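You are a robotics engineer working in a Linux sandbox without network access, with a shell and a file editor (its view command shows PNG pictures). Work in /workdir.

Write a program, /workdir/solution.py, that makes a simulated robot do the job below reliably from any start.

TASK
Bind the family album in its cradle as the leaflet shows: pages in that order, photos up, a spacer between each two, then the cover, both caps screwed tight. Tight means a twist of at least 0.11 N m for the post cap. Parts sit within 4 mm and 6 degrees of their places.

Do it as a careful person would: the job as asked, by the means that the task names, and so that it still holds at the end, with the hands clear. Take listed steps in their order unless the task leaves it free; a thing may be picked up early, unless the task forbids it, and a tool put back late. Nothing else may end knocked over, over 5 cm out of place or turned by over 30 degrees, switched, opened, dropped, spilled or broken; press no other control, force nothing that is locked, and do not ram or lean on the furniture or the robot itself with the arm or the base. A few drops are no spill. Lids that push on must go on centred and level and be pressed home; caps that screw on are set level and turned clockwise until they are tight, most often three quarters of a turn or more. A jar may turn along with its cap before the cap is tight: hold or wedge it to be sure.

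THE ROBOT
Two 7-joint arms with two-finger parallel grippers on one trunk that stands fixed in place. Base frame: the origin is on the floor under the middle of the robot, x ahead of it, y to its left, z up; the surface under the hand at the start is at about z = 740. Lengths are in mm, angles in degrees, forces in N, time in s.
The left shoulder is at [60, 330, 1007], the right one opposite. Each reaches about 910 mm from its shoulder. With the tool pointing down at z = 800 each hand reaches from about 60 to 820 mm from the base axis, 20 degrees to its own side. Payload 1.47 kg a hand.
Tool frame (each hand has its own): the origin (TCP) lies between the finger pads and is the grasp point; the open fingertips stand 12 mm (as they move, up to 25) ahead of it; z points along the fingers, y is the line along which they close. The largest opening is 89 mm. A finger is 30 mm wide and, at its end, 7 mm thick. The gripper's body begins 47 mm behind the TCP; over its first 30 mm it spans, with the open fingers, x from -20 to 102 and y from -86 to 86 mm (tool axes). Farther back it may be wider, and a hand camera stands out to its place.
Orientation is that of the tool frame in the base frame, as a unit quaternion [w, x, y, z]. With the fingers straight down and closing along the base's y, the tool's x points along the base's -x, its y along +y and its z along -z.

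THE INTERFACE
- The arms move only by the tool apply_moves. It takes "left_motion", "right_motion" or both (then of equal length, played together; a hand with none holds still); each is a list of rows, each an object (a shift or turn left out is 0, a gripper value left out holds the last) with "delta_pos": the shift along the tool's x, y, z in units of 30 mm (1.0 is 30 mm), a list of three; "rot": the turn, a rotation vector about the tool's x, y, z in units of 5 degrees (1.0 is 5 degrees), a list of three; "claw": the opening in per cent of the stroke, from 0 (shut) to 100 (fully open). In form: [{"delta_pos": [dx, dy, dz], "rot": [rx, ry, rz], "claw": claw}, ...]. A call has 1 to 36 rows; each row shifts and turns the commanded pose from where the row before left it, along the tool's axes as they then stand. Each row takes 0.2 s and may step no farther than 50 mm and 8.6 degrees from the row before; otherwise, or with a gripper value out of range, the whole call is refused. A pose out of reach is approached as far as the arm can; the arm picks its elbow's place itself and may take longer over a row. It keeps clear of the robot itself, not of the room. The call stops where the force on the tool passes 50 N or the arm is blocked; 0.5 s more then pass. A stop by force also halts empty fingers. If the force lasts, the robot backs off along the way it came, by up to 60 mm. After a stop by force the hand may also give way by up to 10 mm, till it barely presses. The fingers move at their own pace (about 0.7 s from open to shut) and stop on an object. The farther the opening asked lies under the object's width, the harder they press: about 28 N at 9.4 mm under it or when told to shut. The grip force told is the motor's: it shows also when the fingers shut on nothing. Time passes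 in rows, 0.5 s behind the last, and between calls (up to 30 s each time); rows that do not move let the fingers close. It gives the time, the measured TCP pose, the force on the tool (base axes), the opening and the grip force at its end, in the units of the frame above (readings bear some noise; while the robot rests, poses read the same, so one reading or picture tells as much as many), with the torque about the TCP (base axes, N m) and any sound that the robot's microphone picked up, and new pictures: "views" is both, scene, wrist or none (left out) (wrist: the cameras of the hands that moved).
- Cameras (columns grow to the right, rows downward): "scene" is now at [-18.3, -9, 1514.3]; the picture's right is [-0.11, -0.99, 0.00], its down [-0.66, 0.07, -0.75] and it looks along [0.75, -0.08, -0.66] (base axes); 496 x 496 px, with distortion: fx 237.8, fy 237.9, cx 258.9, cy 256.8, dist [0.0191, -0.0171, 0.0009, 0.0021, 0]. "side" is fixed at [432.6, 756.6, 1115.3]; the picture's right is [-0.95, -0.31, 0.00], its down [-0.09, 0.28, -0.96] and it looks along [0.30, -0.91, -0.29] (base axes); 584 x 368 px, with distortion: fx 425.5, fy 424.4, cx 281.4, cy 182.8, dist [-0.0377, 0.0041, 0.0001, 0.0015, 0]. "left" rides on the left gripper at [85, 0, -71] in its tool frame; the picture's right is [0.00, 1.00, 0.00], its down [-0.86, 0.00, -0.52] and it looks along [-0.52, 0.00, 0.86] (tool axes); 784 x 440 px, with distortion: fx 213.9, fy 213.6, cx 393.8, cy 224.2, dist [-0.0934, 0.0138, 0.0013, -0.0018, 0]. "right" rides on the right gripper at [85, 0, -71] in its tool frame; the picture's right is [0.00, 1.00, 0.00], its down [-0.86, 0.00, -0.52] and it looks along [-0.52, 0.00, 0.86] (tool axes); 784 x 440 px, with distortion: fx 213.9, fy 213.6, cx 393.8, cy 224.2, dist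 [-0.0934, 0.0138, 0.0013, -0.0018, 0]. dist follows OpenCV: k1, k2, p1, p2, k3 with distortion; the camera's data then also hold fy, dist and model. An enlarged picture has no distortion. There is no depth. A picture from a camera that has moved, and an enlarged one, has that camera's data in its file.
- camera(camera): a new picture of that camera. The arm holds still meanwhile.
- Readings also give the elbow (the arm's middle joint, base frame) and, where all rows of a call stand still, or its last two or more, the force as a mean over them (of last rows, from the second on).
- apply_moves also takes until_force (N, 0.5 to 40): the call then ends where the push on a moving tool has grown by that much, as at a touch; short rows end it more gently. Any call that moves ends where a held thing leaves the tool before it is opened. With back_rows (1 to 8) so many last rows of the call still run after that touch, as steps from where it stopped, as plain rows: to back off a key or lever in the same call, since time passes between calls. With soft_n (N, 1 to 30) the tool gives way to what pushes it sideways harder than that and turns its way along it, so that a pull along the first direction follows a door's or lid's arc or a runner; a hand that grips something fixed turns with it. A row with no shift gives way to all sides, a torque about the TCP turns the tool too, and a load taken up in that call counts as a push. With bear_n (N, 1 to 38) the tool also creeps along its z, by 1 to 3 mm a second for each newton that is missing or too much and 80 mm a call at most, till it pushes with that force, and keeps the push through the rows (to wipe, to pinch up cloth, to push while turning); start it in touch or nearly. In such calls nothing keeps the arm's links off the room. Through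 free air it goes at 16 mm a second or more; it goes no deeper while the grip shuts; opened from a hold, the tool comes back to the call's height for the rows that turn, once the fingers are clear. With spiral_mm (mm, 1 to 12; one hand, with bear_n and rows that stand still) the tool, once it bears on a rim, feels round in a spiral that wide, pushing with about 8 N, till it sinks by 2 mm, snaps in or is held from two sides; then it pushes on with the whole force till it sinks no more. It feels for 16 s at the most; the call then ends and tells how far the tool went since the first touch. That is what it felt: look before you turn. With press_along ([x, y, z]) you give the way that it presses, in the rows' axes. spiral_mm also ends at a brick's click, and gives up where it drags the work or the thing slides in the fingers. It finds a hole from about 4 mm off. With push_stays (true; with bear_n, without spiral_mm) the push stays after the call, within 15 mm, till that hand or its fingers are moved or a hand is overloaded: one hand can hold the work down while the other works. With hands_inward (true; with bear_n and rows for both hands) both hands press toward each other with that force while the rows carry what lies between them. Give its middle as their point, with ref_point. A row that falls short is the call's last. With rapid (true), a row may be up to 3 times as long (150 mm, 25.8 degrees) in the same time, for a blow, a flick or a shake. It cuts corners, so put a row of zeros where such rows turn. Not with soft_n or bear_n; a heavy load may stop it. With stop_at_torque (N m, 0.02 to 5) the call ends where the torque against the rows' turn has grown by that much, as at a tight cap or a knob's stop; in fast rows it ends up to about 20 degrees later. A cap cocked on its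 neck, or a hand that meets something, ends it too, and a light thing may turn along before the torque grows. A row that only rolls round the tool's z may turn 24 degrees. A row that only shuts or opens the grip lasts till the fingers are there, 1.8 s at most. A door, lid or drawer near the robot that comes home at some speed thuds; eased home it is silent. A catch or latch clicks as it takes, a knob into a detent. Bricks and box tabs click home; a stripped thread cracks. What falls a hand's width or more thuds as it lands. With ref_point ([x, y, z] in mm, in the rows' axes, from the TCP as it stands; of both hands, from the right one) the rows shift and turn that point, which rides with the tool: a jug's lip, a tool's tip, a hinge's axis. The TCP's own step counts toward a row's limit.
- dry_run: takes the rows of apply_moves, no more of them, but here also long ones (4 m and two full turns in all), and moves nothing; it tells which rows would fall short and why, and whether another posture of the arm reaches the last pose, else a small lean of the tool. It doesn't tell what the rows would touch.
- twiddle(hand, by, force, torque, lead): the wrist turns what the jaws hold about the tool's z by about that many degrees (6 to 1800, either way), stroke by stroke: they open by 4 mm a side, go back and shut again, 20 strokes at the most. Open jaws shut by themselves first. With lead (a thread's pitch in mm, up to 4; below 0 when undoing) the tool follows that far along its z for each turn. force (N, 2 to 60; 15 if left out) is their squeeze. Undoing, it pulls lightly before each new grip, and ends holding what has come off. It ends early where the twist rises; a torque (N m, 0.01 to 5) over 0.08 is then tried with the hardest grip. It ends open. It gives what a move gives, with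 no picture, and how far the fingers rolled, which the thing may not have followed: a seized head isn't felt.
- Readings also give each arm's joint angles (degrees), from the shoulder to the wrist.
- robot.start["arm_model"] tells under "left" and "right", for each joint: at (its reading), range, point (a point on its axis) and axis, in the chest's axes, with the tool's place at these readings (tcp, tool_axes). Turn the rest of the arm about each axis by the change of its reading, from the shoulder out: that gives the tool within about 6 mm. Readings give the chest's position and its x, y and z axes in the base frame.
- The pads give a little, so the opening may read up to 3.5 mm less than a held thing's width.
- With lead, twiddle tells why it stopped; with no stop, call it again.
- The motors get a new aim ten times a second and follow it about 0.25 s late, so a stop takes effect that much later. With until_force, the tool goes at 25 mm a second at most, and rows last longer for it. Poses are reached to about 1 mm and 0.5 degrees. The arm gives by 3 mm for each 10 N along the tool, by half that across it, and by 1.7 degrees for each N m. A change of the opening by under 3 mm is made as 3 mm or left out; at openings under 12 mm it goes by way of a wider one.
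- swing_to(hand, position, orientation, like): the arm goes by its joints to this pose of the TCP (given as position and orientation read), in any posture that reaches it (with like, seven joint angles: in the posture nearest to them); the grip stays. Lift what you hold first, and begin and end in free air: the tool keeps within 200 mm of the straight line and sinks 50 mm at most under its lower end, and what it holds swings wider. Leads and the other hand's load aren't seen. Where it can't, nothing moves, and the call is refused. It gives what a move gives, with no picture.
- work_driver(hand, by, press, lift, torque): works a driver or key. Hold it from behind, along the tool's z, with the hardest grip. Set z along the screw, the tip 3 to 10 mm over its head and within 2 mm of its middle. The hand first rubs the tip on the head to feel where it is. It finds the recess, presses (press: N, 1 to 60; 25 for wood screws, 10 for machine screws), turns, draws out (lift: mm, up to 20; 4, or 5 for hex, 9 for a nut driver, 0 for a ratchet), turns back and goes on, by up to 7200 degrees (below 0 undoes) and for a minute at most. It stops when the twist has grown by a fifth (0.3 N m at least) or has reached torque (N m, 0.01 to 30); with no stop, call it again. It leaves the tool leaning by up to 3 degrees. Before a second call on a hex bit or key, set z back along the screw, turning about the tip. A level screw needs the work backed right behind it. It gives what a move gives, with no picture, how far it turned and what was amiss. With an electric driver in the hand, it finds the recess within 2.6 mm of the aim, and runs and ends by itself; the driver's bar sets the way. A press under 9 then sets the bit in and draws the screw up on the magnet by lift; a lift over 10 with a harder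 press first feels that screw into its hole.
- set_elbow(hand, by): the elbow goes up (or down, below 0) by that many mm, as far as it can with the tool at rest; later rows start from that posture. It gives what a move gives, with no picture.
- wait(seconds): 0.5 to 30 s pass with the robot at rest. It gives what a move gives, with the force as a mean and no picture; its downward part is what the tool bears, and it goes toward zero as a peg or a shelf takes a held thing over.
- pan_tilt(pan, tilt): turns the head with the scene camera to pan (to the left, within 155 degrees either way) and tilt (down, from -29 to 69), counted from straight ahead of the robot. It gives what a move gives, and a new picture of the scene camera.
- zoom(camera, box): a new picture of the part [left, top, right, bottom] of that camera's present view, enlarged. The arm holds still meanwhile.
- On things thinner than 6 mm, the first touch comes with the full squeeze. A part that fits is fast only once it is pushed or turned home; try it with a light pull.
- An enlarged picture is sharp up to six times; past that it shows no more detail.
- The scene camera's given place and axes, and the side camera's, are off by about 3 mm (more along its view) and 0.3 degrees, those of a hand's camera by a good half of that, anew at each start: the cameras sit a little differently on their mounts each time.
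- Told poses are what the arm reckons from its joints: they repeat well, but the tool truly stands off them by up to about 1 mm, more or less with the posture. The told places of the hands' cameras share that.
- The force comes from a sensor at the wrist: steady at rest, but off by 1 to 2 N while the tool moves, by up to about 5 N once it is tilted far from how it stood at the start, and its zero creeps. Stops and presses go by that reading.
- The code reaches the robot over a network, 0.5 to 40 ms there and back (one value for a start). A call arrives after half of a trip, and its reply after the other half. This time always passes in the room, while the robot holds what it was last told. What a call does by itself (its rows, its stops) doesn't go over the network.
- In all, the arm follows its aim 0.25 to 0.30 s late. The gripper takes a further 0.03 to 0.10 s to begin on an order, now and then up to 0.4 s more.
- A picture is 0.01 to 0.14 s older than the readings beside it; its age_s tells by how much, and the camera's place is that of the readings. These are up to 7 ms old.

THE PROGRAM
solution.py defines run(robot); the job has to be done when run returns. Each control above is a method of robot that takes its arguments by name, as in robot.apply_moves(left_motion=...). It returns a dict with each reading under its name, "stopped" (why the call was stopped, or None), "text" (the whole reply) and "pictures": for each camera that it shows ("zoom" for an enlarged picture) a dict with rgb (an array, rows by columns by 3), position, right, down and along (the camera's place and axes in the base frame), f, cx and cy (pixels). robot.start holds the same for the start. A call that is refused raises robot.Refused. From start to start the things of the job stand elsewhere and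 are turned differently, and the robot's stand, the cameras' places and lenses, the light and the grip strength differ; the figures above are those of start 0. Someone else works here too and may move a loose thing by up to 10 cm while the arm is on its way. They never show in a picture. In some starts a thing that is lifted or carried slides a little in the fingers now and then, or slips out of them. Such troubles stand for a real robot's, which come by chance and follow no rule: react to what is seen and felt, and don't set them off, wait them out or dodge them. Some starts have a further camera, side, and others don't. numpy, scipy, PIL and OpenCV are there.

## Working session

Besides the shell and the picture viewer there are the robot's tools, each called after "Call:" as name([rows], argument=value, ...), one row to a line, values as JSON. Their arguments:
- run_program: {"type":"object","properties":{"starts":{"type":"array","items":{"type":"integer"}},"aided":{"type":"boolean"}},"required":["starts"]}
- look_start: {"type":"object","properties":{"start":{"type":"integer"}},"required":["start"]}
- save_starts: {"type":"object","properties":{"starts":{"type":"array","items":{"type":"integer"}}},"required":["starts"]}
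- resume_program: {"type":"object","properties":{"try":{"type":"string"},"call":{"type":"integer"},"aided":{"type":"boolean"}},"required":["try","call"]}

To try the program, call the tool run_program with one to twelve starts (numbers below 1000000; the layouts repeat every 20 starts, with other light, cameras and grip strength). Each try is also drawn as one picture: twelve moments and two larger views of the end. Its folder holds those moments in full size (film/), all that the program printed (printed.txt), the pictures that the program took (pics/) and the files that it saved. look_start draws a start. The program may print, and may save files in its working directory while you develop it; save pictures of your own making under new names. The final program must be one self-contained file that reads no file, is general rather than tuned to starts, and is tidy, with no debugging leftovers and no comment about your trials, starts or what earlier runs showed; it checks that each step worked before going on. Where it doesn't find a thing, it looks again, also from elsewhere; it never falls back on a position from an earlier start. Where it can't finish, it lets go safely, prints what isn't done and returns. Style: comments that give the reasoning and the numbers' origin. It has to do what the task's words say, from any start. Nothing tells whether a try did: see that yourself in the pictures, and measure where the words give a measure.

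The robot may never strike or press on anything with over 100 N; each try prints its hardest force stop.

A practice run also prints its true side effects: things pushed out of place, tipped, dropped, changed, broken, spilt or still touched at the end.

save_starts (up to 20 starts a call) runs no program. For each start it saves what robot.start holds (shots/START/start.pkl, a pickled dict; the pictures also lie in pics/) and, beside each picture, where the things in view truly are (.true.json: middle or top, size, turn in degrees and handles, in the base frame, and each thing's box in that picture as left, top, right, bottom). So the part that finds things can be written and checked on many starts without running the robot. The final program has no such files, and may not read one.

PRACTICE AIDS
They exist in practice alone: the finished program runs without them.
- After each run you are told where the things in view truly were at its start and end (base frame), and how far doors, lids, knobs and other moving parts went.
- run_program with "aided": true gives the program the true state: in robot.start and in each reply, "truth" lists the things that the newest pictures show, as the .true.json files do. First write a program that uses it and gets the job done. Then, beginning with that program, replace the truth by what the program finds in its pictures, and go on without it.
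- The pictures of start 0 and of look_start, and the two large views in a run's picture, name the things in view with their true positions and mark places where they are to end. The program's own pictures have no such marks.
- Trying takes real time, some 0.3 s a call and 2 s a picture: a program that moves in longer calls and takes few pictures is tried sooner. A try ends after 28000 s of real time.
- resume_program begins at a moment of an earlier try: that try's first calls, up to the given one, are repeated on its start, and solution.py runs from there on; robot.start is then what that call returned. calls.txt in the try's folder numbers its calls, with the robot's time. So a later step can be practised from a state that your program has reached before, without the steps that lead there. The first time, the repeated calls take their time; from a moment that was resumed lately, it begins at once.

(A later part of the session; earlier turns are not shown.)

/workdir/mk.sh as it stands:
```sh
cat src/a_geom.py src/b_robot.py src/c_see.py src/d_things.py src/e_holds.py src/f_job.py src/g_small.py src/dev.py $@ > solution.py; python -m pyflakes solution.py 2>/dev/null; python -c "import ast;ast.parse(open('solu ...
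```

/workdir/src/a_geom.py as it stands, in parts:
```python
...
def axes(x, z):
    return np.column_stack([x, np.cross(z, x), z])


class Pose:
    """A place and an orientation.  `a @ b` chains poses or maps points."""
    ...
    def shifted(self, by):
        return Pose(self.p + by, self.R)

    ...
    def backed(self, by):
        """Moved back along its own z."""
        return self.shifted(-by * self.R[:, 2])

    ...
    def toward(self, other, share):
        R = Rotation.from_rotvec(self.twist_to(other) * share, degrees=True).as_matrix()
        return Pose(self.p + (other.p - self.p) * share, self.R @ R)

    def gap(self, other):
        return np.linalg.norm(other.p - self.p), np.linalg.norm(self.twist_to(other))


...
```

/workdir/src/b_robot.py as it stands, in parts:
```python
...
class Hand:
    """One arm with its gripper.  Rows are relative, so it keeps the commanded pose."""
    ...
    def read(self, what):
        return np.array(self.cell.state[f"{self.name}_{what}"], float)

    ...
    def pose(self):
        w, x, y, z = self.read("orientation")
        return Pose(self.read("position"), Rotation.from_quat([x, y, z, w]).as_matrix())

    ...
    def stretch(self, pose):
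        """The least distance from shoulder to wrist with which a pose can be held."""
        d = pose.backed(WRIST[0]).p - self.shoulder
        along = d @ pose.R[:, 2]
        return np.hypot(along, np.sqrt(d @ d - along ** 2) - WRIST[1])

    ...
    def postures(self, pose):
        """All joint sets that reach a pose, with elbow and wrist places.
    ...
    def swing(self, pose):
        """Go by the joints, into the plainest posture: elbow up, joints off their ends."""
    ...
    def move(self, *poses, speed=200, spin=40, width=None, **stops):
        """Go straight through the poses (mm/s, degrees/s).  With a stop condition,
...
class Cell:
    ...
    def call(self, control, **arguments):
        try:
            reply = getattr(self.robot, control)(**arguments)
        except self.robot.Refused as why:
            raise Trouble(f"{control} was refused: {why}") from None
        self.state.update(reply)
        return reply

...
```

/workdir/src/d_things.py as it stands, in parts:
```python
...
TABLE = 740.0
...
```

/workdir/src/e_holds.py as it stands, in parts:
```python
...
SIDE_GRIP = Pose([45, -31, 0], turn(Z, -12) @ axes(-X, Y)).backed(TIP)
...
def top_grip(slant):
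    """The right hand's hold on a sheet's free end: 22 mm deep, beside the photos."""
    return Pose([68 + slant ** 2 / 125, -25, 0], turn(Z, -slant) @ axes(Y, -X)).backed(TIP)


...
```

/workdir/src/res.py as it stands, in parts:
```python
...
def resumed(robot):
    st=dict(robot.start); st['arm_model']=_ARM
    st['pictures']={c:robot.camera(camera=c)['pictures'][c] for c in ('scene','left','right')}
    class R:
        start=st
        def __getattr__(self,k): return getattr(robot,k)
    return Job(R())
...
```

```bash
cd /workdir && cat hz.py off.py | head -70; grep -n "pass_sheet" runs/037*start200/log.txt | head -30 | cut -c1-220
```

```text
exec(open('off.py').read()); exec(open('src/e_holds.py').read())
import sys as _sys,re,os
LOG=[]
def DBG(*a): LOG.append(a)
RUNS=sorted(glob.glob('runs/029*')+glob.glob('runs/032*')+glob.glob('runs/036*')+glob.glob('runs/037*'))
NAMES=('pink','blue','green','yellow','cover')
def logp(d,pat):
    for l in open(d+'/log.txt'):
        m=re.match(r'\s+#(\d+) '+pat+r'.*?p\[([^\]]*)\] r\[([^\]]*)\]',l)
        if m: yield int(m.group(1)),Pose([float(x) for x in m.group(2).split()],Rotation.from_rotvec([float(x) for x in m.group(3).split()],degrees=True).as_matrix()),l
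def start(d): return int(d.split('start')[1])
def sheets(d):
    f=sorted(glob.glob(d+'/*see_rack.pkl'))
    if not f: return None
    v=ldv(f[0]); T=rack_truth(start(d)); out={}
    for n in NAMES:
        s=Sheet(n,np.zeros(3),2); 
        sc,p=scan(v,sheet_end(28,4),T[n],10,2)[0]
        out[n]=Sheet(n,sheet_colour(v,p),COVER if n=='cover' else PAGE); out[n].pose=T[n]
    return out
def cast(v,g):
    w=copy.copy(v); w.rgb=np.clip(v.rgb*np.array(g),0,255).astype(np.uint8); w.tones=tones(w.rgb); return w
CASTS=[(1,1,1),(1.25,1.15,1.05),(1.05,1.15,1.25),(.9,.8,.7),(.7,.8,.9)]
def pmap(f,xs):
    import multiprocessing as mp
    cv2.setNumThreads(1)
    with mp.Pool(os.cpu_count()) as P: return P.map(f,xs,1)
# offline helpers
import pickle,glob,sys
exec(open('/workdir/src/a_geom.py').read()); exec(open('/workdir/src/b_robot.py').read()); exec(open('/workdir/src/c_see.py').read()); exec(open('/workdir/src/x0.py').read().replace('TABLE=740.','').replace('def plan_pick','def old_plan').replace('def observer','def old_obs')); exec(open('/workdir/src/d_things.py').read()); exec(open('/workdir/src/tab.py').read())
np.set_printoptions(precision=2,suppress=True,linewidth=170)
def ldv(f):
    d=pickle.load(open(f if f.endswith('.pkl') else glob.glob(f+'*.pkl')[0],'rb')); v=View(d['pic'],d['camera'])
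    if 'pose' in d: v.pose=Pose(*d['pose'])
    pass; v.d=d; return v
def hp(v,h):
    s=v.d['state']; w,x,y,z=s[h+'_orientation']; return Pose(s[h+'_position'],Rotation.from_quat([x,y,z,w]).as_matrix())
def draw(v,polys=(),pts=(),sc=1,im=None):
    if im is None: im=cv2.resize(v.rgb[:,:,::-1],None,fx=sc,fy=sc,interpolation=cv2.INTER_CUBIC)
    for P in polys:
        cv2.polylines(im,[np.round(((v.project(P)+.5)*sc-.5)*16).astype(np.int32)],True,(0,255,0),1,cv2.LINE_AA,4)
    for p in pts:
        cv2.drawMarker(im,tuple(int(round(x)) for x in (v.project(p)+.5)*sc-.5),(255,0,255),cv2.MARKER_CROSS,9,1)
    return im
OUT=np.array([[-90,-65,0],[-90,65,0],[90,65,0],[90,-65,0.]])
def rectify(v,frame,ra,rb,res,grid=0):
    A,B=np.meshgrid(np.arange(ra[0],ra[1],res),np.arange(rb[1],rb[0],-res))
    uv=v.project(frame@np.stack([A,B,0*A],-1)).astype(np.float32)
    im=cv2.remap(v.rgb[:,:,::-1].copy(),uv[...,0],uv[...,1],cv2.INTER_CUBIC)
    if grid:
        ov=im.copy()
        for x in range(int(np.ceil(ra[0]/grid))*grid,int(ra[1]),grid):
            c=int(round((x-ra[0])/res)); cv2.line(ov,(c,0),(c,im.shape[0]),(255,255,0),1)
            for q in(im,ov): cv2.putText(q,str(x),(c+1,10),0,0.33,(0,255,255),1)
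        for x in range(int(np.ceil(rb[0]/grid))*grid,int(rb[1]),grid):
            c=int(round((rb[1]-x)/res)); cv2.line(ov,(0,c),(im.shape[1],c),(255,255,0),1)
            for q in(im,ov): cv2.putText(q,str(x),(1,c-1),0,0.33,(0,255,255),1)
        im=cv2.addWeighted(im,0.7,ov,0.3,0)
    return im
def tru(run,name):
    T=pickle.load(open(run+'/T.pkl','rb')); return sorted([t for t in T if t['name']==name],key=lambda t:t['centre'])
def hcat(ims):
    h=max(i.shape[0] for i in ims); return np.hstack([cv2.copyMakeBorder(i,0,h-i.shape[0],0,2,0) for i in ims])
def vcat(ims):
    w=max(i.shape[1] for i in ims); return np.vstack([cv2.copyMakeBorder(i,0,2,0,w-i.shape[1],0) for i in ims])
def DBG(*a): print('[%s]'%' '.join('%.2f'%x for x in a),end='')
import json
def layout(s):
    T={}
    for f in glob.glob(f'/workdir/shots/{s%20}/pics/*.true.json'):
41:45 t77 l swing:206<pass_sheet:1006 p[392.2, 120.8, 1059.5] q[56, -28, 9, 169, -116, 81, -33] F[0.4, 0.2, 0.0] T[0.02, 0.02, -0.05] w88.8 g0 like[59, -27, 6, 169, -116, 82, -33]  
42:   #14 locate: pass_sheet 0.61 0.92 p[ 518.86  -39.24 1034.39] r[-69.2 -69.2 -69.4] moved p[-0.86 -1.53  0.18] r[-0.   0.   0.1]
43:47 t79 l pass_sheet:1014<add_sheet:952 p[391.4, -40.8, 1058.5] q[59, 4, 18, 140, -108, 93, -36] F[0.6, 0.3, 0.1] T[0.03, 0.02, -0.06] w29.7 g0   
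44:48 t81 l pass_sheet:1015<add_sheet:952 p[464.6, -40.4, 1074.8] q[53, 5, 12, 135, -117, 85, -37] F[0.2, 0.2, 0.1] T[0.02, 0.02, -0.04] w29.7 g0   
45:49 t82 l pass_sheet:1016<add_sheet:952 p[464.7, -40.2, 1074.6] q[53, 5, 12, 135, -117, 85, -37] F[0.4, 0.6, 0.0] T[0.01, 0.0, -0.03] w1.9 g20   
46:50 t83 r pass_sheet:1021<add_sheet:952 p[494.9, -40.1, 1126.9] q[-16, 20, 64, 77, -18, 94, 45] F[-0.1, 0.1, -0.2] T[-0.03, -0.01, -0.01] w30.0 g0   
47:51 t85 r pass_sheet:1022<add_sheet:952 p[454.6, -210.1, 1137.2] q[-42, -18, 47, 101, 14, 92, 4] F[0.0, 0.0, 0.2] T[0.0, 0.02, 0.0] w30.0 g0   
114:104 t165 l swing:206<pass_sheet:1006 p[391.5, 120.3, 1057.5] q[56, -28, 9, 169, -115, 81, -32] F[0.5, 0.6, -0.2] T[0.03, -0.01, -0.1] w59.9 g0 like[59, -27, 6, 169, -116, 82, -33]  
115:   #27 locate: pass_sheet 0.72 0.94 p[ 518.63  -39.1  1033.77] r[-69.5 -69.  -69.2] moved p[-1.43 -1.16  1.14] r[-0.   0.   0.3]
116:106 t167 l pass_sheet:1014<add_sheet:952 p[391.4, -39.5, 1059.6] q[59, 3, 18, 140, -108, 93, -36] F[0.5, 0.5, 0.1] T[0.03, 0.02, -0.1] w30.0 g0   
117:107 t169 l pass_sheet:1015<add_sheet:952 p[464.9, -39.5, 1074.5] q[53, 5, 12, 135, -117, 85, -36] F[0.2, 0.3, 0.1] T[0.01, 0.02, -0.05] w30.0 g0   
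118:108 t170 l pass_sheet:1016<add_sheet:952 p[465.2, -39.6, 1074.5] q[53, 5, 12, 135, -117, 84, -37] F[1.0, -1.6, 1.3] T[0.08, 0.1, -0.09] w1.9 g20   
119:109 t171 r pass_sheet:1021<add_sheet:952 p[489.9, -40.2, 1128.0] q[-76, -52, 68, 89, 50, 95, 1] F[-0.2, 0.3, -0.1] T[-0.05, -0.01, -0.02] w30.0 g0   
120:110 t173 r pass_sheet:1022<add_sheet:952 p[441.7, -210.1, 1136.5] q[-65, -52, 48, 112, 42, 94, -19] F[0.2, -0.2, -0.2] T[0.02, 0.04, 0.0] w30.0 g0   
184:161 t248 l swing:206<pass_sheet:1006 p[392.1, 119.3, 1059.9] q[56, -27, 9, 169, -115, 81, -33] F[0.6, 0.4, 0.4] T[0.02, 0.06, -0.07] w59.7 g0 like[59, -27, 6, 169, -115, 83, -33]  
185:   #39 locate: pass_sheet 0.47 0.94 p[ 517.65  -39.52 1034.47] r[-69.5 -69.1 -68.6] moved p[-0.53 -2.05  0.07] r[-0.   0.   0.6]
186:163 t251 l pass_sheet:1014<add_sheet:952 p[390.5, -41.0, 1060.1] q[60, 3, 18, 140, -107, 92, -36] F[0.7, 0.7, 0.4] T[0.03, 0.06, -0.12] w29.7 g0   
187:164 t253 l pass_sheet:1015<add_sheet:952 p[463.0, -40.9, 1074.4] q[53, 5, 12, 135, -116, 84, -37] F[0.7, 0.3, 0.1] T[0.02, 0.01, -0.06] w29.7 g0   
188:165 t254 l pass_sheet:1016<add_sheet:952 p[463.3, -40.4, 1074.5] q[53, 5, 12, 135, -116, 84, -37] F[0.9, 2.0, 0.3] T[-0.05, 0.05, -0.04] w1.9 g20   
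189:166 t255 r pass_sheet:1021<add_sheet:952 p[494.9, -39.7, 1127.0] q[21, 11, 15, 77, -3, 92, 36] F[0.0, 0.1, -0.1] T[-0.02, 0.02, 0.0] w30.0 g0   
190:167 t257 r pass_sheet:1022<add_sheet:952 p[454.3, -209.6, 1136.8] q[11, -11, 5, 101, 1, 90, 16] F[-0.5, 0.1, 0.2] T[-0.02, -0.05, -0.01] w30.0 g0   
258:220 t334 l swing:206<pass_sheet:1006 p[393.1, 119.5, 1058.3] q[62, -26, 3, 169, -117, 84, -33] F[0.6, 0.6, 0.3] T[0.04, 0.03, -0.11] w59.9 g0 like[61, -27, 4, 169, -117, 84, -33]  
259:   #52 locate: pass_sheet 0.57 0.92 p[ 519.48  -39.37 1033.7 ] r[-69.3 -68.9 -69.3] moved p[-1.05 -1.27  0.5 ] r[ 0.  -0.   0.5]
260:222 t335 l pass_sheet:1014<add_sheet:952 p[392.0, -40.9, 1058.5] q[66, 3, 11, 140, -108, 92, -36] F[0.6, 0.6, 0.2] T[0.03, 0.04, -0.11] w30.0 g0   
261:223 t338 l pass_sheet:1015<add_sheet:952 p[465.1, -40.4, 1074.1] q[59, 5, 6, 135, -117, 84, -37] F[0.4, 0.4, 0.3] T[0.02, 0.04, -0.08] w30.0 g0   
262:224 t339 l pass_sheet:1016<add_sheet:952 p[465.3, -40.0, 1074.1] q[59, 5, 6, 135, -117, 84, -37] F[0.6, 1.9, 0.2] T[-0.03, 0.03, -0.07] w1.9 g20   
263:225 t340 r pass_sheet:1021<add_sheet:952 p[495.3, -40.2, 1126.7] q[-92, -25, 106, 76, 24, 96, 18] F[0.1, -0.1, 0.0] T[0.02, 0.02, -0.01] w30.0 g0   
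264:226 t342 r pass_sheet:1022<add_sheet:952 p[454.7, -209.9, 1136.8] q[-51, -22, 53, 100, 18, 93, 1] F[0.5, -0.5, 0.0] T[0.09, 0.07, -0.01] w30.0 g0   
297:255 t395 l swing:206<pass_sheet:1006 p[392.3, 120.1, 1058.8] q[57, -27, 8, 169, -116, 82, -32] F[0.5, 0.4, 0.3] T[0.03, 0.03, -0.09] w7.6 g0 like[60, -27, 5, 169, -116, 83, -33]  
298:   #58 locate: pass_sheet 0.29 0.85 p[ 518.01  -39.47 1033.26] r[-69.4 -69.3 -69.4] moved p[-1.43 -1.86  0.56] r[ 0.  0. -0.]
```

```bash
cd /workdir && sed -n '297,320p' runs/037*start200/log.txt | cut -c1-240; cat > t23.py <<'E'
exec(open('hz.py').read())
exec(open('src/res.py').read().split('def resumed')[0])
class C: state={'arm_model':_ARM,'chest position':[0,0,1006.8],'left_position':[0,0,0],'left_orientation':[1,0,0,0],'right_position':[0,0,0],'right_orientation':[1,0,0,0]}
L,R=Hand(C,'left'),Hand(C,'right')
for x,y,z in ((520,-40,295),(545,-40,295),(560,-40,295),(545,-20,295),(545,0,295),(545,-40,280)):
    H=Pose([x,y,TABLE+z],axes(Z,Y))
    print(x,y,z,[round(R.stretch(H@top_grip(s))) for s in (0,12,-12,25,-25)])
    for back,aside in ((75,160),(100,120),(50,200),(75,80),(75,0),(0,0)):
        p=(H@SIDE_GRIP).backed(back).shifted(aside*Y)
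        q,e=L.postures(p)
        room = np.minimum(q - L.low, L.high - q).min(1)
        merit = np.minimum(room, 45) + e[:, 2] / 5 - np.abs(q[:, 2]) / 4 - 200 * (q[:, 5] < 10)
        i=np.argmax(merit); print('   ',back,aside,p.p,round(L.stretch(p)),q[i].round(),e[i].round())
E
python t23.py
```

```text
255 t395 l swing:206<pass_sheet:1006 p[392.3, 120.1, 1058.8] q[57, -27, 8, 169, -116, 82, -32] F[0.5, 0.4, 0.3] T[0.03, 0.03, -0.09] w7.6 g0 like[60, -27, 5, 169, -116, 83, -33]  
   #58 locate: pass_sheet 0.29 0.85 p[ 518.01  -39.47 1033.26] r[-69.4 -69.3 -69.4] moved p[-1.43 -1.86  0.56] r[ 0.  0. -0.]
257 t398 l pass_sheet:1014<add_sheet:952 p[390.7, -40.1, 1057.9] q[174, -35, -92, 143, -129, 121, -48] F[0.7, 0.3, 0.2] T[0.03, 0.03, -0.07] w29.7 g0   
258 t399 l pass_sheet:1015<add_sheet:952 p[463.5, -40.3, 1073.0] q[166, -34, -94, 138, -137, 109, -52] F[0.6, 0.4, 0.1] T[0.03, 0.01, -0.09] w29.7 g0   
259 t400 l pass_sheet:1016<add_sheet:952 p[463.7, -40.1, 1073.1] q[166, -34, -94, 138, -137, 109, -52] F[0.7, 1.1, 0.3] T[0.02, 0.02, -0.07] w2.7 g21   
260 t402 r pass_sheet:1021<add_sheet:952 p[484.5, -40.1, 1129.5] q[-72, -71, 55, 102, 64, 92, -6] F[0.1, 0.0, 0.2] T[0.0, 0.04, 0.0] w30.0 g0   
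261 t404 r pass_sheet:1022<add_sheet:952 p[427.4, -210.1, 1136.0] q[-66, -71, 41, 125, 55, 92, -27] F[0.1, -0.1, 0.0] T[0.03, 0.04, 0.0] w30.0 g0   
262 t406 l lay_sheet:1061<add_sheet:953 p[655.9, -117.1, 1009.8] q[175, -53, -116, 103, -157, 73, -141] F[0.5, 0.4, 0.2] T[0.01, 0.06, -0.1] w2.7 g21   
263 t408 l lay_sheet:1062<add_sheet:953 p[655.6, -115.9, 882.8] q[176, -75, -116, 102, -175, 82, -142] F[0.6, 0.5, 0.3] T[0.01, 0.07, -0.12] w2.7 g21   
   #58 attempt: TROUBLE the cover the left hand did not get to [ 656. -117.  861.]: 22 mm and 0 degrees short
264 t409 r clear:765<attempt:751 p[427.8, -209.6, 1135.9] q[-66, -71, 41, 124, 55, 92, -27] F[-0.1, -0.2, 0.2] T[0.03, 0.01, 0.0] w38.1 g0   
265 t410 r clear:766<attempt:751 p[398.7, -209.6, 1199.9] q[-66, -67, 34, 115, 49, 99, -25] F[0.0, 0.1, 0.3] T[-0.01, 0.05, -0.01] w38.1 g0   
266 t411 r rise:267<park:794 p[398.7, -209.4, 1199.8] q[-66, -67, 34, 115, 49, 99, -25] F[0.1, 0.0, 0.2] T[0.01, 0.05, 0.0] w38.1 g0   
267 t413 r swing:206<park:795 p[330.1, -480.5, 1099.5] q[-30, -32, 1, 125, 0, 88, -29] F[0.0, 0.1, 0.3] T[-0.01, 0.02, -0.01] w38.1 g0 like[-31, -32, 2, 125, 1, 88, -30]  
268 t415 l rise:267<park:794 p[656.4, -116.5, 1120.2] q[168, -55, -99, 100, -153, 71, -157] F[1.0, 0.6, -0.6] T[0.0, 0.03, -0.13] w2.7 g21   
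   #58 attempt: TROUBLE the cover swing_to was refused: it found no way there; nothing moved
270 t416 l rise:267<park:794 p[656.6, -116.4, 1120.8] q[168, -55, -99, 100, -153, 71, -157] F[0.6, 0.5, -0.4] T[0.01, 0.05, -0.11] w2.7 g21   
   #58 attempt: TROUBLE the cover swing_to was refused: it found no way there; nothing moved
272 t416 l rise:267<park:794 p[656.6, -116.4, 1120.6] q[168, -55, -99, 100, -153, 71, -157] F[0.6, 0.5, -0.4] T[0.01, 0.05, -0.12] w2.7 g21   
   #58 attempt: TROUBLE the cover swing_to was refused: it found no way there; nothing moved
274 t417 l rise:267<park:794 p[656.6, -116.4, 1120.7] q[168, -55, -99, 100, -153, 71, -157] F[0.6, 0.5, -0.4] T[0.0, 0.04, -0.12] w2.7 g21   
   #58 attempt: TROUBLE the cover swing_to was refused: it found no way there; nothing moved
276 t418 l rise:267<park:794 p[656.6, -116.4, 1120.7] q[168, -55, -99, 100, -153, 71, -157] F[0.5, 0.4, -0.4] T[0.0, 0.05, -0.11] w2.7 g21   
   #58 attempt: TROUBLE the cover swing_to was refused: it found no way there; nothing moved
520 -40 295 [578, 533, 622, 483, 665]
    75 160 [ 392.16  120.   1059.42] 161 [  58.  -27.    7.  169. -116.   82.  -33.] [   8.  402. 1291.]
    100 120 [ 367.71   80.   1054.22] 186 [  67.  -19.    9.  164. -107.   89.  -33.] [  34.  370. 1301.]
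    50 200 [ 416.62  160.   1064.61] 148 [  52.  -35.   -0.  172. -128.   75.  -33.] [ -16.  427. 1278.]
    75 80 [ 392.16   40.   1059.42] 232 [  62.  -11.   10.  155. -110.   88.  -33.] [  50.  328. 1304.]
    75 0 [ 392.16  -40.   1059.42] 308 [  48.    3.   29.  140. -109.   93.  -36.] [  84.  266. 1297.]
    0 0 [ 465.52  -40.   1075.01] 337 [  73.    5.   -8.  135. -117.   83.  -36.] [  90.  258. 1294.]
545 -40 295 [595, 548, 640, 497, 684]
    75 160 [ 417.16  120.   1059.42] 176 [  65.  -24.   -6.  167. -123.   84.  -33.] [  34.  399. 1295.]
    100 120 [ 392.71   80.   1054.22] 196 [  75.  -17.   -6.  162. -114.   90.  -33.] [  56.  367. 1302.]
    50 200 [ 441.62  160.   1064.61] 168 [  48.  -30.   -2.  169. -133.   74.  -30.] [  -4.  405. 1288.]
    75 80 [ 417.16   40.   1059.42] 243 [  76.   -9.   -8.  153. -116.   88.  -33.] [  69.  326. 1304.]
    75 0 [ 417.16  -40.   1059.42] 316 [  37.    5.   36.  139. -113.   92.  -36.] [  96.  264. 1295.]
    0 0 [ 490.52  -40.   1075.01] 350 [  56.    7.    6.  132. -120.   82.  -36.] [ 104.  255. 1292.]
560 -40 295 [605, 557, 650, 506, 696]
    75 160 [ 432.16  120.   1059.42] 186 [  53.  -22.    2.  165. -125.   80.  -30.] [  22.  378. 1298.]
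    100 120 [ 407.71   80.   1054.22] 203 [  50.  -16.   16.  161. -115.   83.  -30.] [  27.  347. 1302.]
    50 200 [ 456.62  160.   1064.61] 181 [  42.  -27.    2.  167. -135.   72.  -27.] [  -4.  384. 1292.]
    75 80 [ 432.16   40.   1059.42] 250 [  85.   -8.  -20.  152. -119.   88.  -33.] [  78.  324. 1304.]
    75 0 [ 432.16  -40.   1059.42] 321 [  34.    6.   37.  138. -115.   91.  -36.] [ 103.  263. 1294.]
    0 0 [ 505.52  -40.   1075.01] 358 [  50.    8.   10.  131. -122.   81.  -36.] [ 113.  253. 1290.]
545 -20 295 [603, 557, 648, 507, 692]
    75 160 [ 417.16  140.   1059.42] 162 [  61.  -29.   -5.  170. -126.   81.  -33.] [  17.  415. 1289.]
    100 120 [ 392.71  100.   1054.22] 178 [  70.  -21.   -3.  166. -115.   88.  -33.] [  43.  386. 1299.]
    50 200 [ 441.62  180.   1064.61] 158 [  38.  -33.    4.  171. -135.   69.  -27.] [ -35.  399. 1280.]
    75 80 [ 417.16   60.   1059.42] 225 [  76.  -13.  -10.  157. -117.   88.  -33.] [  65.  345. 1304.]
    75 0 [ 417.16  -20.   1059.42] 297 [  -8.    6.   81.  143. -114.   94.  -36.] [ 104.  284. 1298.]
    0 0 [ 490.52  -20.   1075.01] 333 [  21.    5.   40.  136. -122.   84.  -36.] [ 110.  275. 1295.]
545 0 295 [612, 567, 656, 518, 699]
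    75 160 [ 417.16  160.   1059.42] 148 [  46.  -33.    6.  172. -127.   74.  -30.] [ -26.  410. 1280.]
    100 120 [ 392.71  120.   1054.22] 162 [  65.  -26.    0.  169. -117.   85.  -33.] [  25.  404. 1293.]
    50 200 [ 441.62  200.   1064.61] 149 [  37.  -37.    0.  173. -140.   67.  -27.] [ -49.  411. 1272.]
    75 80 [ 417.16   80.   1059.42] 209 [  73.  -16.   -9.  160. -119.   87.  -33.] [  59.  364. 1303.]
    75 0 [ 417.16    0.   1059.42] 279 [  25.   -3.   45.  146. -112.   87.  -33.] [  64.  287. 1301.]
    0 0 [ 490.52    0.   1075.01] 317 [ 114.    2.  -55.  139. -121.   79.  -33.] [  83.  276. 1299.]
545 -40 280 [586, 538, 631, 487, 676]
    75 160 [ 417.16  120.   1044.42] 176 [  67.  -21.   -7.  167. -123.   86.  -30.] [  44.  384. 1299.]
    100 120 [ 392.71   80.   1039.22] 196 [  77.  -14.   -7.  162. -114.   92.  -30.] [  61.  351. 1304.]
    50 200 [ 441.62  160.   1049.61] 167 [  48.  -26.   -1.  169. -133.   77.  -27.] [   6.  391. 1293.]
    75 80 [ 417.16   40.   1044.42] 243 [  66.   -6.    2.  153. -115.   88.  -30.] [  67.  310. 1304.]
    75 0 [ 417.16  -40.   1044.42] 316 [  75.    6.   -2.  139. -111.   90.  -33.] [  84.  249. 1292.]
    0 0 [ 490.52  -40.   1060.01] 349 [  77.    9.  -15.  132. -119.   81.  -33.] [  96.  239. 1288.]
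```

```bash
cd /workdir && ls runs | grep 037; cat > src/x9.py <<'E'
def run(robot):
    job=resumed(robot); L=job.left; c=job.cell
    def show(t): print(t,L.pose.p,c.state['left_joint angles'],c.state['left_elbow'])
    show('start')
    try:
        r=c.call('set_elbow',hand='left',by=150); print(r['stopped'],r['text'][:300]); show('elbow')
    except Trouble as e: print(e)
    def sw(p):
        for i in range(5):
            try:
                L.swing(p); show('swung'); return
            except Trouble as e:
                print(e)
                far=L.aim.gap(p)[0]
                L.move(L.aim.toward(p,min(1,100/far))); show('moved')
    sw(L.rest)
E
sh mk.sh src/res.py src/x9.py
```

```text
037_start200
037_start201
037_start202
037_start203
037_start204
037_start205
037_start206
037_start207
037_start208
037_start209
037_start210
037_start211
```

Call:
resume_program(try="037_start200", call=268)

```text
start 200: the program ran to its end; ended at 423 s after 14 calls; force stops 0; side effects: album cover is still touched; picture: runs/040_start200/film.png
truly, at the start (base frame, mm): album page middle [642.0, -302.0, 840.0], turned -7.0 degrees; spacer strip middle [722.0, 285.0, 756.0], turned -90.0 degrees; album page middle [725.0, -312.0, 840.0], turned -7.0 degrees; spacer strip middle [722.0, 230.0, 756.0], turned -90.0 degrees; album page middle [600.0, -298.0, 840.0], turned -7.0 degrees; spacer strip middle [722.0, 175.0, 756.0], turned -90.0 degrees; album page middle [685.0, -307.0, 840.0], turned -7.0 degrees; album cover middle [761.0, -316.0, 840.0], turned 173.0 degrees; post cap middle [621.0, 265.0, 750.0], turned 124.0 degrees; post cap middle [632.0, 195.0, 750.0], turned 90.0 degrees; album back middle [710.0, -30.0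, 800.0], turned -90.0 degrees; binding cradle middle [710.0, -30.0, 765.0], turned -90.0 degrees; binding tray middle [700.0, 230.0, 747.0], turned -90.0 degrees; page rack middle [678.0, -306.0, 758.0], turned -97.0 degrees
truly, at the end (base frame, mm): album page middle [710.0, -39.0, 790.0], turned -89.0 degrees; spacer strip middle [709.0, 39.0, 801.0], turned -89.0 degrees; album page middle [710.0, -40.0, 795.0], turned -89.0 degrees; spacer strip middle [710.0, 39.0, 796.0], turned -89.0 degrees; album page middle [710.0, -40.0, 800.0], turned -89.0 degrees; spacer strip middle [710.0, 39.0, 791.0], turned -89.0 degrees; album page middle [710.0, -40.0, 803.0], turned -89.0 degrees; album cover middle [476.0, 323.0, 1075.0], turned -155.0 degrees; post cap middle [621.0, 265.0, 750.0], turned 124.0 degrees; post cap middle [632.0, 195.0, 750.0], turned 90.0 degrees
start [ 656.5 -116.6 1119.9] [167.6, -55.3, -98.8, 100.2, -153.0, 71.2, -156.7] [310.9, 332.2, 1167.1]
None time: 415.8
left_position: [656.1, -116.3, 1120.2]
left_orientation: [0.586, 0.504, 0.482, 0.413]
left_ft_force: [0.7, 0.6, -0.4]
left_ft_torque: [0.0, 0.05, -0.13]
left_width: 2.7
left_grasp_force: 20.9
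left_joint angles: [173.0, -41.4, -112.0, 98.8, -144.0, 63.7, -146.8]
left_elbow: [273.1, 306.9,
elbow [ 656.1 -116.3 1120.2] [173.0, -41.4, -112.0, 98.8, -144.0, 63.7, -146.8] [273.1, 306.9, 1214.1]
swing_to was refused: it found no way there; nothing moved
moved [ 608.9  -29.2 1117.1] [137.9, -22.1, -95.0, 115.0, -134.6, 35.1, -149.9] [180.0, 367.9, 1276.9]
swing_to was refused: it found no way there; nothing moved
moved [ 561.2   59.4 1114.9] [81.4, -15.2, -57.2, 122.1, -122.3, 2.4, -168.4] [96.1, 385.0, 1297.1]
swing_to was refused: it found no way there; nothing moved
moved [ 512.6  145.6 1112.3] [21.2, -11.6, -13.9, 116.3, -138.6, -31.2, -160.7] [56.1, 345.0, 1303.9]
swing_to was refused: it found no way there; nothing moved
moved [ 465.4  233.8 1109.9] [15.9, -10.7, -18.8, 109.4, -150.3, -53.6, -166.7] [58.9, 348.0, 1304.2]
swing_to was refused: it found no way there; nothing moved
moved [ 417.6  321.  1105.8] [28.7, -9.5, -38.0, 103.4, -163.4, -69.5, -175.8] [69.1, 361.9, 1303.0]
```

```bash
cd /workdir && grep -E " l (lay_sheet|swing|rise)" runs/037*start200/log.txt | head -24 | cut -c1-200; grep -n -B3 -A6 TROUBLE runs/037_start206/log.txt | head -30 | cut -c1-200
```

```text
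3 t5 l rise:267<park:794 p[498.3, 102.1, 1059.0] q[13, 3, 15, 98, -1, 79, -152] F[0.0, 0.2, -0.4] T[-0.02, 0.01, -0.01] w88.8 g0   
4 t8 l swing:206<park:795 p[330.3, 479.9, 1100.1] q[-30, -32, 0, 124, 0, 88, -29] F[0.1, -0.1, -0.1] T[0.0, 0.02, -0.01] w88.8 g0 like[-31, -32, 2, 125, 1, 88, -30]  
20 t29 l rise:267<park:794 p[651.0, -3.4, 1060.1] q[11, 38, 34, 57, -21, 78, 9] F[0.0, 0.0, 0.3] T[0.0, 0.01, -0.01] w88.8 g0   
21 t32 l swing:206<park:795 p[330.7, 480.1, 1099.8] q[-30, -32, 0, 125, 0, 88, -29] F[-0.1, -0.1, 0.0] T[0.0, 0.0, -0.01] w88.8 g0 like[-31, -32, 2, 125, 1, 88, -30]  
45 t77 l swing:206<pass_sheet:1006 p[392.2, 120.8, 1059.5] q[56, -28, 9, 169, -116, 81, -33] F[0.4, 0.2, 0.0] T[0.02, 0.02, -0.05] w88.8 g0 like[59, -27, 6, 169, -116, 82, -33]  
52 t88 l lay_sheet:1061<add_sheet:953 p[654.8, -105.2, 1010.2] q[47, 30, -4, 102, -138, 51, -110] F[0.4, 0.3, 0.1] T[0.0, 0.05, -0.07] w1.9 g20   
53 t89 l lay_sheet:1062<add_sheet:953 p[655.0, -105.4, 859.7] q[48, 48, -4, 99, -142, 63, -99] F[0.3, 0.3, 0.1] T[0.01, 0.05, -0.07] w1.9 g21   
56 t93 l lay_sheet:1066<add_sheet:953 p[654.5, -67.6, 850.8] q[47, 46, -5, 105, -145, 65, -94] F[0.2, 0.6, 0.1] T[0.01, 0.04, -0.11] w1.9 g20   
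60 t97 l lay_sheet:1070<add_sheet:953 p[656.0, -69.4, 814.9] q[47, 51, -5, 102, -144, 67, -93] F[0.3, 0.5, 0.1] T[0.01, 0.05, -0.11] w1.9 g20   
61 t98 l lay_sheet:1076<add_sheet:953 p[655.4, -69.7, 814.7] q[47, 51, -5, 102, -144, 67, -93] F[0.4, 0.4, -0.3] T[0.02, 0.02, -0.07] w6.8 g1   
62 t100 l lay_sheet:1079<add_sheet:953 p[655.7, -145.9, 819.4] q[49, 58, -1, 88, -138, 63, -104] F[0.4, 0.4, 0.0] T[0.02, 0.01, -0.08] w6.8 g0   
63 t102 l lay_sheet:1080<add_sheet:953 p[587.8, -70.5, 938.4] q[52, 27, -4, 119, -139, 64, -103] F[0.3, 0.5, 0.2] T[0.02, 0.03, -0.09] w6.8 g0   
68 t108 l rise:267<park:794 p[587.3, -71.0, 1060.1] q[51, 13, -5, 118, -134, 52, -115] F[0.3, 0.6, 0.3] T[0.03, 0.05, -0.12] w6.8 g0   
69 t111 l swing:206<park:795 p[329.7, 480.2, 1100.6] q[-30, -32, 0, 125, 0, 88, -29] F[0.1, 0.3, -0.2] T[-0.05, 0.02, -0.02] w6.8 g0 like[-31, -32, 2, 125, 1, 88, -30]  
70 t112 l rise:267<find_parts:1141 p[329.7, 480.0, 1100.3] q[-30, -32, 0, 125, 0, 88, -29] F[0.1, 0.2, -0.1] T[-0.03, 0.02, -0.02] w6.8 g0   
79 t124 l rise:267<pick:1174 p[720.0, 175.2, 874.7] q[4, 45, 15, 70, -13, 63, 20] F[0.2, -0.1, -0.4] T[0.01, 0.03, -0.01] w21.9 g24   
92 t138 l rise:267<park:794 p[637.6, 57.1, 1058.6] q[16, 36, 18, 53, -12, 90, 31] F[0.1, 0.1, 0.3] T[-0.01, 0.02, -0.02] w59.7 g0   
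93 t140 l swing:206<park:795 p[329.9, 480.6, 1098.7] q[-30, -32, 0, 125, 0, 88, -30] F[-0.2, 0.2, 0.3] T[-0.03, -0.02, -0.01] w59.7 g0 like[-31, -32, 2, 125, 1, 88, -30]  
104 t165 l swing:206<pass_sheet:1006 p[391.5, 120.3, 1057.5] q[56, -28, 9, 169, -115, 81, -32] F[0.5, 0.6, -0.2] T[0.03, -0.01, -0.1] w59.9 g0 like[59, -27, 6, 169, -116, 82, -33]  
111 t175 l lay_sheet:1061<add_sheet:953 p[658.8, -113.7, 1011.3] q[47, 31, -4, 99, -135, 51, -112] F[0.1, 0.4, 0.0] T[0.0, 0.06, -0.1] w1.9 g20   
112 t177 l lay_sheet:1062<add_sheet:953 p[658.8, -113.1, 859.9] q[49, 49, -4, 96, -139, 62, -101] F[0.4, 0.5, 0.0] T[-0.01, 0.02, -0.1] w1.9 g20   
115 t182 l lay_sheet:1066<add_sheet:953 p[656.7, -75.3, 850.7] q[48, 46, -5, 103, -143, 64, -96] F[0.2, 0.1, 0.0] T[0.0, 0.05, -0.05] w1.9 g20   
119 t185 l lay_sheet:1070<add_sheet:953 p[658.4, -77.6, 815.2] q[48, 52, -5, 99, -142, 66, -95] F[0.5, 0.5, 0.1] T[0.0, 0.05, -0.12] w1.9 g20   
120 t186 l lay_sheet:1076<add_sheet:953 p[658.3, -77.6, 815.4] q[48, 52, -5, 99, -142, 66, -95] F[0.4, 0.5, -0.1] T[0.02, 0.04, -0.1] w7.3 g0   
264-226 t354 r pass_sheet:1022<add_sheet:952 p[454.5, -209.8, 1136.7] q[-87, -54, 56, 96, 47, 113, -24] F[0.6, 0.0, -0.2] T[0.01, 0.08, -0.01] w30.0 g0   
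265-227 t356 l lay_sheet:1061<add_sheet:953 p[657.1, -117.1, 1010.3] q[175, -53, -116, 103, -157, 72, -140] F[-1.7, 1.5, -4.7] T[-0.18, -0.74, -0.16] w1.9 g24   
266-228 t358 l lay_sheet:1062<add_sheet:953 p[657.2, -115.7, 882.2] q[175, -75, -117, 101, -175, 81, -142] F[-1.5, 1.8, -4.1] T[-0.17, -0.68, -0.18] w1.9 g24   
267:   #52 attempt: TROUBLE page 4 the left hand did not get to [ 657. -117.  860.]: 22 mm and 0 degrees short
268-229 t359 r clear:765<attempt:751 p[454.8, -209.5, 1136.8] q[-87, -54, 56, 96, 47, 113, -24] F[0.5, -0.4, -0.2] T[0.06, 0.08, -0.01] w38.0 g0   
269-230 t360 r clear:766<attempt:751 p[454.9, -209.4, 1207.4] q[-93, -45, 57, 80, 44, 120, -20] F[0.3, -0.2, -0.5] T[0.05, 0.04, -0.01] w38.0 g0   
270-231 t361 r rise:267<park:794 p[454.8, -209.6, 1207.1] q[-93, -45, 57, 80, 44, 120, -20] F[0.3, -0.3, -0.6] T[0.06, 0.05, -0.02] w38.0 g0   
271-232 t363 r swing:206<park:795 p[329.9, -480.2, 1099.4] q[-30, -32, 1, 125, 0, 88, -29] F[0.2, -0.2, -0.4] T[0.03, 0.04, -0.01] w38.0 g0 like[-31, -32, 2, 124, 1, 88, -30]  
272-233 t365 l rise:267<park:794 p[657.0, -115.8, 1120.6] q[167, -55, -99, 100, -153, 70, -157] F[-2.0, 1.7, -4.8] T[-0.17, -0.73, -0.18] w1.9 g24   
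273:   #52 attempt: TROUBLE page 4 swing_to was refused: it found no way there; nothing moved
274-235 t366 l rise:267<park:794 p[656.9, -116.0, 1120.2] q[167, -55, -99, 100, -153, 70, -157] F[-1.9, 1.7, -5.0] T[-0.18, -0.76, -0.17] w1.9 g24   
275:   #52 attempt: TROUBLE page 4 swing_to was refused: it found no way there; nothing moved
276-237 t367 l rise:267<park:794 p[656.9, -116.0, 1120.2] q[167, -55, -99, 100, -153, 70, -157] F[-2.2, 1.5, -4.8] T[-0.17, -0.72, -0.14] w1.9 g24   
277:   #52 attempt: TROUBLE page 4 swing_to was refused: it found no way there; nothing moved
278-239 t367 l rise:267<park:794 p[656.9, -116.0, 1120.2] q[167, -55, -99, 100, -153, 70, -157] F[-1.7, 1.6, -4.9] T[-0.17, -0.75, -0.16] w1.9 g24   
279:   #52 attempt: TROUBLE page 4 swing_to was refused: it found no way there; nothing moved
280-241 t368 l rise:267<park:794 p[656.9, -116.0, 1120.2] q[167, -55, -99, 100, -153, 70, -157] F[-1.9, 1.7, -5.0] T[-0.18, -0.75, -0.17] w1.9 g25   
281:   #52 attempt: TROUBLE page 4 swing_to was refused: it found no way there; nothing moved
282-243 t369 l rise:267<park:794 p[656.9, -116.0, 1120.2] q[167, -55, -99, 100, -153, 70, -157] F[-2.0, 1.6, -4.7] T[-0.18, -0.71, -0.16] w1.9 g24   
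283:   #52 attempt: TROUBLE page 4 swing_to was refused: it found no way there; nothing moved
284-245 t370 l rise:267<park:794 p[656.9, -116.0, 1120.2] q[167, -55, -99, 100, -153, 70, -157] F[-2.0, 1.6, -4.8] T[-0.17, -0.73, -0.15] w1.9 g24   
285:   #52 attempt: TROUBLE page 4 swing_to was refused: it found no way there; nothing moved
286-247 t371 l rise:267<put_back:255 p[656.9, -116.0, 1120.2] q[167, -55, -99, 100, -153, 70, -157] F[-1.9, 1.6, -5.1] T[-0.18, -0.76, -0.15] w1.9 g24   
287-248 t373 l put_back:256<clear:762 p[656.9, -80.9, 1010.8] q[164, -59, -107, 110, -163, 75, -146] F[-1.9, 1.5, -4.4] T[-0.15, -0.66, -0.14] w1.9 g25   
288-249 t381 l put_back:257<clear:762 p[656.0, -78.8, 837.5] q[175, -72, -125, 105, -176, 82, -134] F[-1.8, 1.7, -4.4] T[-0.17, -0.67, -0.17] w1.9 g24   
289-250 t382 l clear:765<run:1458 p[656.0, -78.9, 837.5] q[175, -72, -125, 105, -176, 82, -134] F[-1.9, 1.7, -4.0] T[-0.13, -0.65, -0.16] w9.9 g0   
290-251 t384 l clear:766<run:1458 p[588.3, -66.2, 833.7] q[174, -68, -124, 119, -174, 93, -132] F[-1.8, 1.5, -4.4] T[-0.14, -0.69, -0.13] w9.9 g0   
291-252 t386 l rise:267<park:794 p[587.5, -67.0, 1061.0] q[156, -51, -96, 123, -154, 80, -146] F[-2.0, 1.7, -4.0] T[-0.14, -0.69, -0.18] w9.9 g0   
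```

```bash
cd /workdir && cat > src/x9.py <<'E'
def run(robot):
    job=resumed(robot); L=job.left; c=job.cell
    def show(t): print(t,L.pose.p,c.state['left_joint angles'],c.state['left_elbow'])
    show('start')
    p=L.aim
    try:
        r=c.call('set_elbow',hand='left',by=150); show('elbow')
    except Trouble as e: print(e)
    try:
        L.move(p.shifted(160*Y)); show('aside')
        L.swing(p.shifted(160*Y)); show('swung')
    except Trouble as e: print(e)
    for dx,back in ((0,0),(20,0),(43,0),(0,0),(20,0),(43,0),(-15,0),(-30,0)):
      try:
        L.swing(p.shifted([min(dx,20),160,0])); show('swung')
        L.move(p.shifted([dx,0,0])); show('in %d'%dx)
        L.move(p.shifted([dx,160,0]))
      except Trouble as e: print(e)
E
sh mk.sh src/res.py src/x9.py
```

```text
(no output)
```

Call:
resume_program(try="037_start200", call=257)

```text
start 200: the program ran to its end; ended at 448 s after 29 calls; force stops 0; side effects: album cover is still touched; picture: runs/041_start200/film.png
truly, at the start (base frame, mm): album page middle [642.0, -302.0, 840.0], turned -7.0 degrees; spacer strip middle [722.0, 285.0, 756.0], turned -90.0 degrees; album page middle [725.0, -312.0, 840.0], turned -7.0 degrees; spacer strip middle [722.0, 230.0, 756.0], turned -90.0 degrees; album page middle [600.0, -298.0, 840.0], turned -7.0 degrees; spacer strip middle [722.0, 175.0, 756.0], turned -90.0 degrees; album page middle [685.0, -307.0, 840.0], turned -7.0 degrees; album cover middle [761.0, -316.0, 840.0], turned 173.0 degrees; post cap middle [621.0, 265.0, 750.0], turned 124.0 degrees; post cap middle [632.0, 195.0, 750.0], turned 90.0 degrees; album back middle [710.0, -30.0, 800.0], turned -90.0 degrees; binding cradle middle [710.0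, -30.0, 765.0], turned -90.0 degrees; binding tray middle [700.0, 230.0, 747.0], turned -90.0 degrees; page rack middle [678.0, -306.0, 758.0], turned -97.0 degrees
truly, at the end (base frame, mm): album page middle [710.0, -39.0, 790.0], turned -89.0 degrees; spacer strip middle [709.0, 39.0, 801.0], turned -89.0 degrees; album page middle [710.0, -40.0, 795.0], turned -89.0 degrees; spacer strip middle [710.0, 39.0, 796.0], turned -89.0 degrees; album page middle [710.0, -40.0, 800.0], turned -89.0 degrees; spacer strip middle [710.0, 39.0, 791.0], turned -89.0 degrees; album page middle [710.0, -40.0, 803.0], turned -89.0 degrees; album cover middle [519.0, -40.0, 1035.0], turned 172.0 degrees; post cap middle [621.0, 265.0, 750.0], turned 124.0 degrees; post cap middle [632.0, 195.0, 750.0], turned 90.0 degrees; album back middle [711.0, -39.0, 800.0], turned -89.0 degrees; binding cradle middle [710.0, -30.0, 765.0], turned -90.0 degrees
start [ 390.6  -40.  1057.7] [174.1, -35.2, -91.8, 143.1, -128.7, 121.0, -48.4] [234.9, 295.2, 1245.1]
elbow [ 389.9  -40.4 1057.8] [174.1, -32.5, -92.0, 143.0, -126.7, 118.7, -47.0] [223.0, 294.0, 1253.1]
aside [ 390.7  119.9 1057.7] [119.5, -49.0, -57.5, 173.4, -139.4, 114.8, -54.3] [198.0, 485.0, 1219.9]
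swung [ 390.7  119.8 1057.4] [62.8, -26.7, 2.9, 169.2, -116.1, 84.5, -33.1] [19.0, 404.1, 1292.0]
swung [ 390.8  119.9 1057.9] [62.9, -26.8, 2.7, 169.2, -116.1, 84.5, -33.2] [19.1, 405.0, 1291.9]
in 0 [ 390.4  -39.8 1058. ] [174.2, -35.5, -91.8, 143.1, -128.8, 121.4, -48.5] [235.9, 295.0, 1244.2]
swung [ 410.5  120.1 1058.2] [64.2, -24.5, -3.5, 167.4, -121.2, 84.2, -32.6] [30.9, 398.0, 1295.1]
in 20 [ 410.4  -40.3 1058.3] [173.6, -28.4, -95.2, 141.2, -126.0, 113.4, -45.2] [208.1, 293.8, 1263.1]
swung [ 410.9  120.3 1057.8] [64.2, -24.3, -3.6, 167.5, -121.5, 84.5, -32.4] [30.9, 396.9, 1295.9]
in 43 [ 435.8  -37.6 1058.7] [0.6, 15.8, 71.9, 138.4, -120.5, 100.6, -39.8] [154.9, 279.1, 1285.0]
swung [ 390.4  120.4 1057.8] [62.8, -26.9, 3.0, 169.2, -115.8, 84.3, -33.3] [17.9, 405.1, 1292.1]
in 0 [ 390.9  -39.7 1058.2] [174.2, -35.5, -91.7, 143.0, -128.8, 121.3, -48.4] [236.0, 294.9, 1243.9]
swung [ 410.4  120.1 1058.2] [64.3, -24.3, -3.5, 167.4, -121.1, 84.6, -32.5] [31.0, 397.0, 1296.0]
in 20 [ 410.7  -39.8 1058.1] [173.8, -28.2, -95.5, 141.2, -126.0, 113.4, -45.1] [208.1, 293.0, 1263.0]
swung [ 411.1  120.2 1057.5] [64.1, -24.3, -3.5, 167.5, -121.6, 84.5, -32.3] [30.9, 397.2, 1296.1]
in 43 [ 435.7  -37.  1058.8] [0.4, 15.5, 72.0, 138.5, -120.5, 100.3, -39.7] [153.8, 279.1, 1285.0]
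swung [ 376.2  119.5 1057.6] [72.2, -28.5, -2.4, 170.7, -113.8, 88.7, -35.6] [32.9, 420.2, 1290.0]
in -15 [ 375.8  -39.4 1057.1] [175.2, -43.4, -89.8, 144.8, -133.7, 128.8, -52.9] [264.9, 293.9, 1219.9]
swung [ 360.8  120.6 1057.3] [69.2, -29.9, 5.0, 171.7, -108.6, 88.0, -35.5] [20.0, 423.1, 1287.0]
the left hand did not get to [ 361.  -40. 1058.]: 9 mm and 0 degrees short
```

```bash
cd /workdir && cat > qs.py <<'E'
import re,glob,sys,collections,numpy as np
D=collections.defaultdict(list)
for pat in sys.argv[1:]:
  for d in sorted(glob.glob(pat)):
    for l in open(d+'/log.txt'):
        m=re.match(r'\d+ t\d+ (\w) (\S+) p\[[^]]*\] q\[([^]]*)\]',l)
        if m:
            k=m.group(2); a,b=k.split('<')
            k=a if a.split(':')[0] not in('rise','swing','carry') else k
            D[m.group(1)+' '+k].append([int(x) for x in m.group(3).split(',')])
for k,v in sorted(D.items()):
    v=np.array(v)
    if len(v)<4: continue
    print('%-36s n%-4d'%(k,len(v)),' '.join('%4d..%-4d'%(a,b) for a,b in zip(v.min(0),v.max(0))))
E
python qs.py 'runs/037*'
```

```text
Traceback (most recent call last):
  File "/workdir/qs.py", line 8, in <module>
    k=m.group(2); a,b=k.split('<')
                  ^^^
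ValueError: too many values to unpack (expected 2)
```

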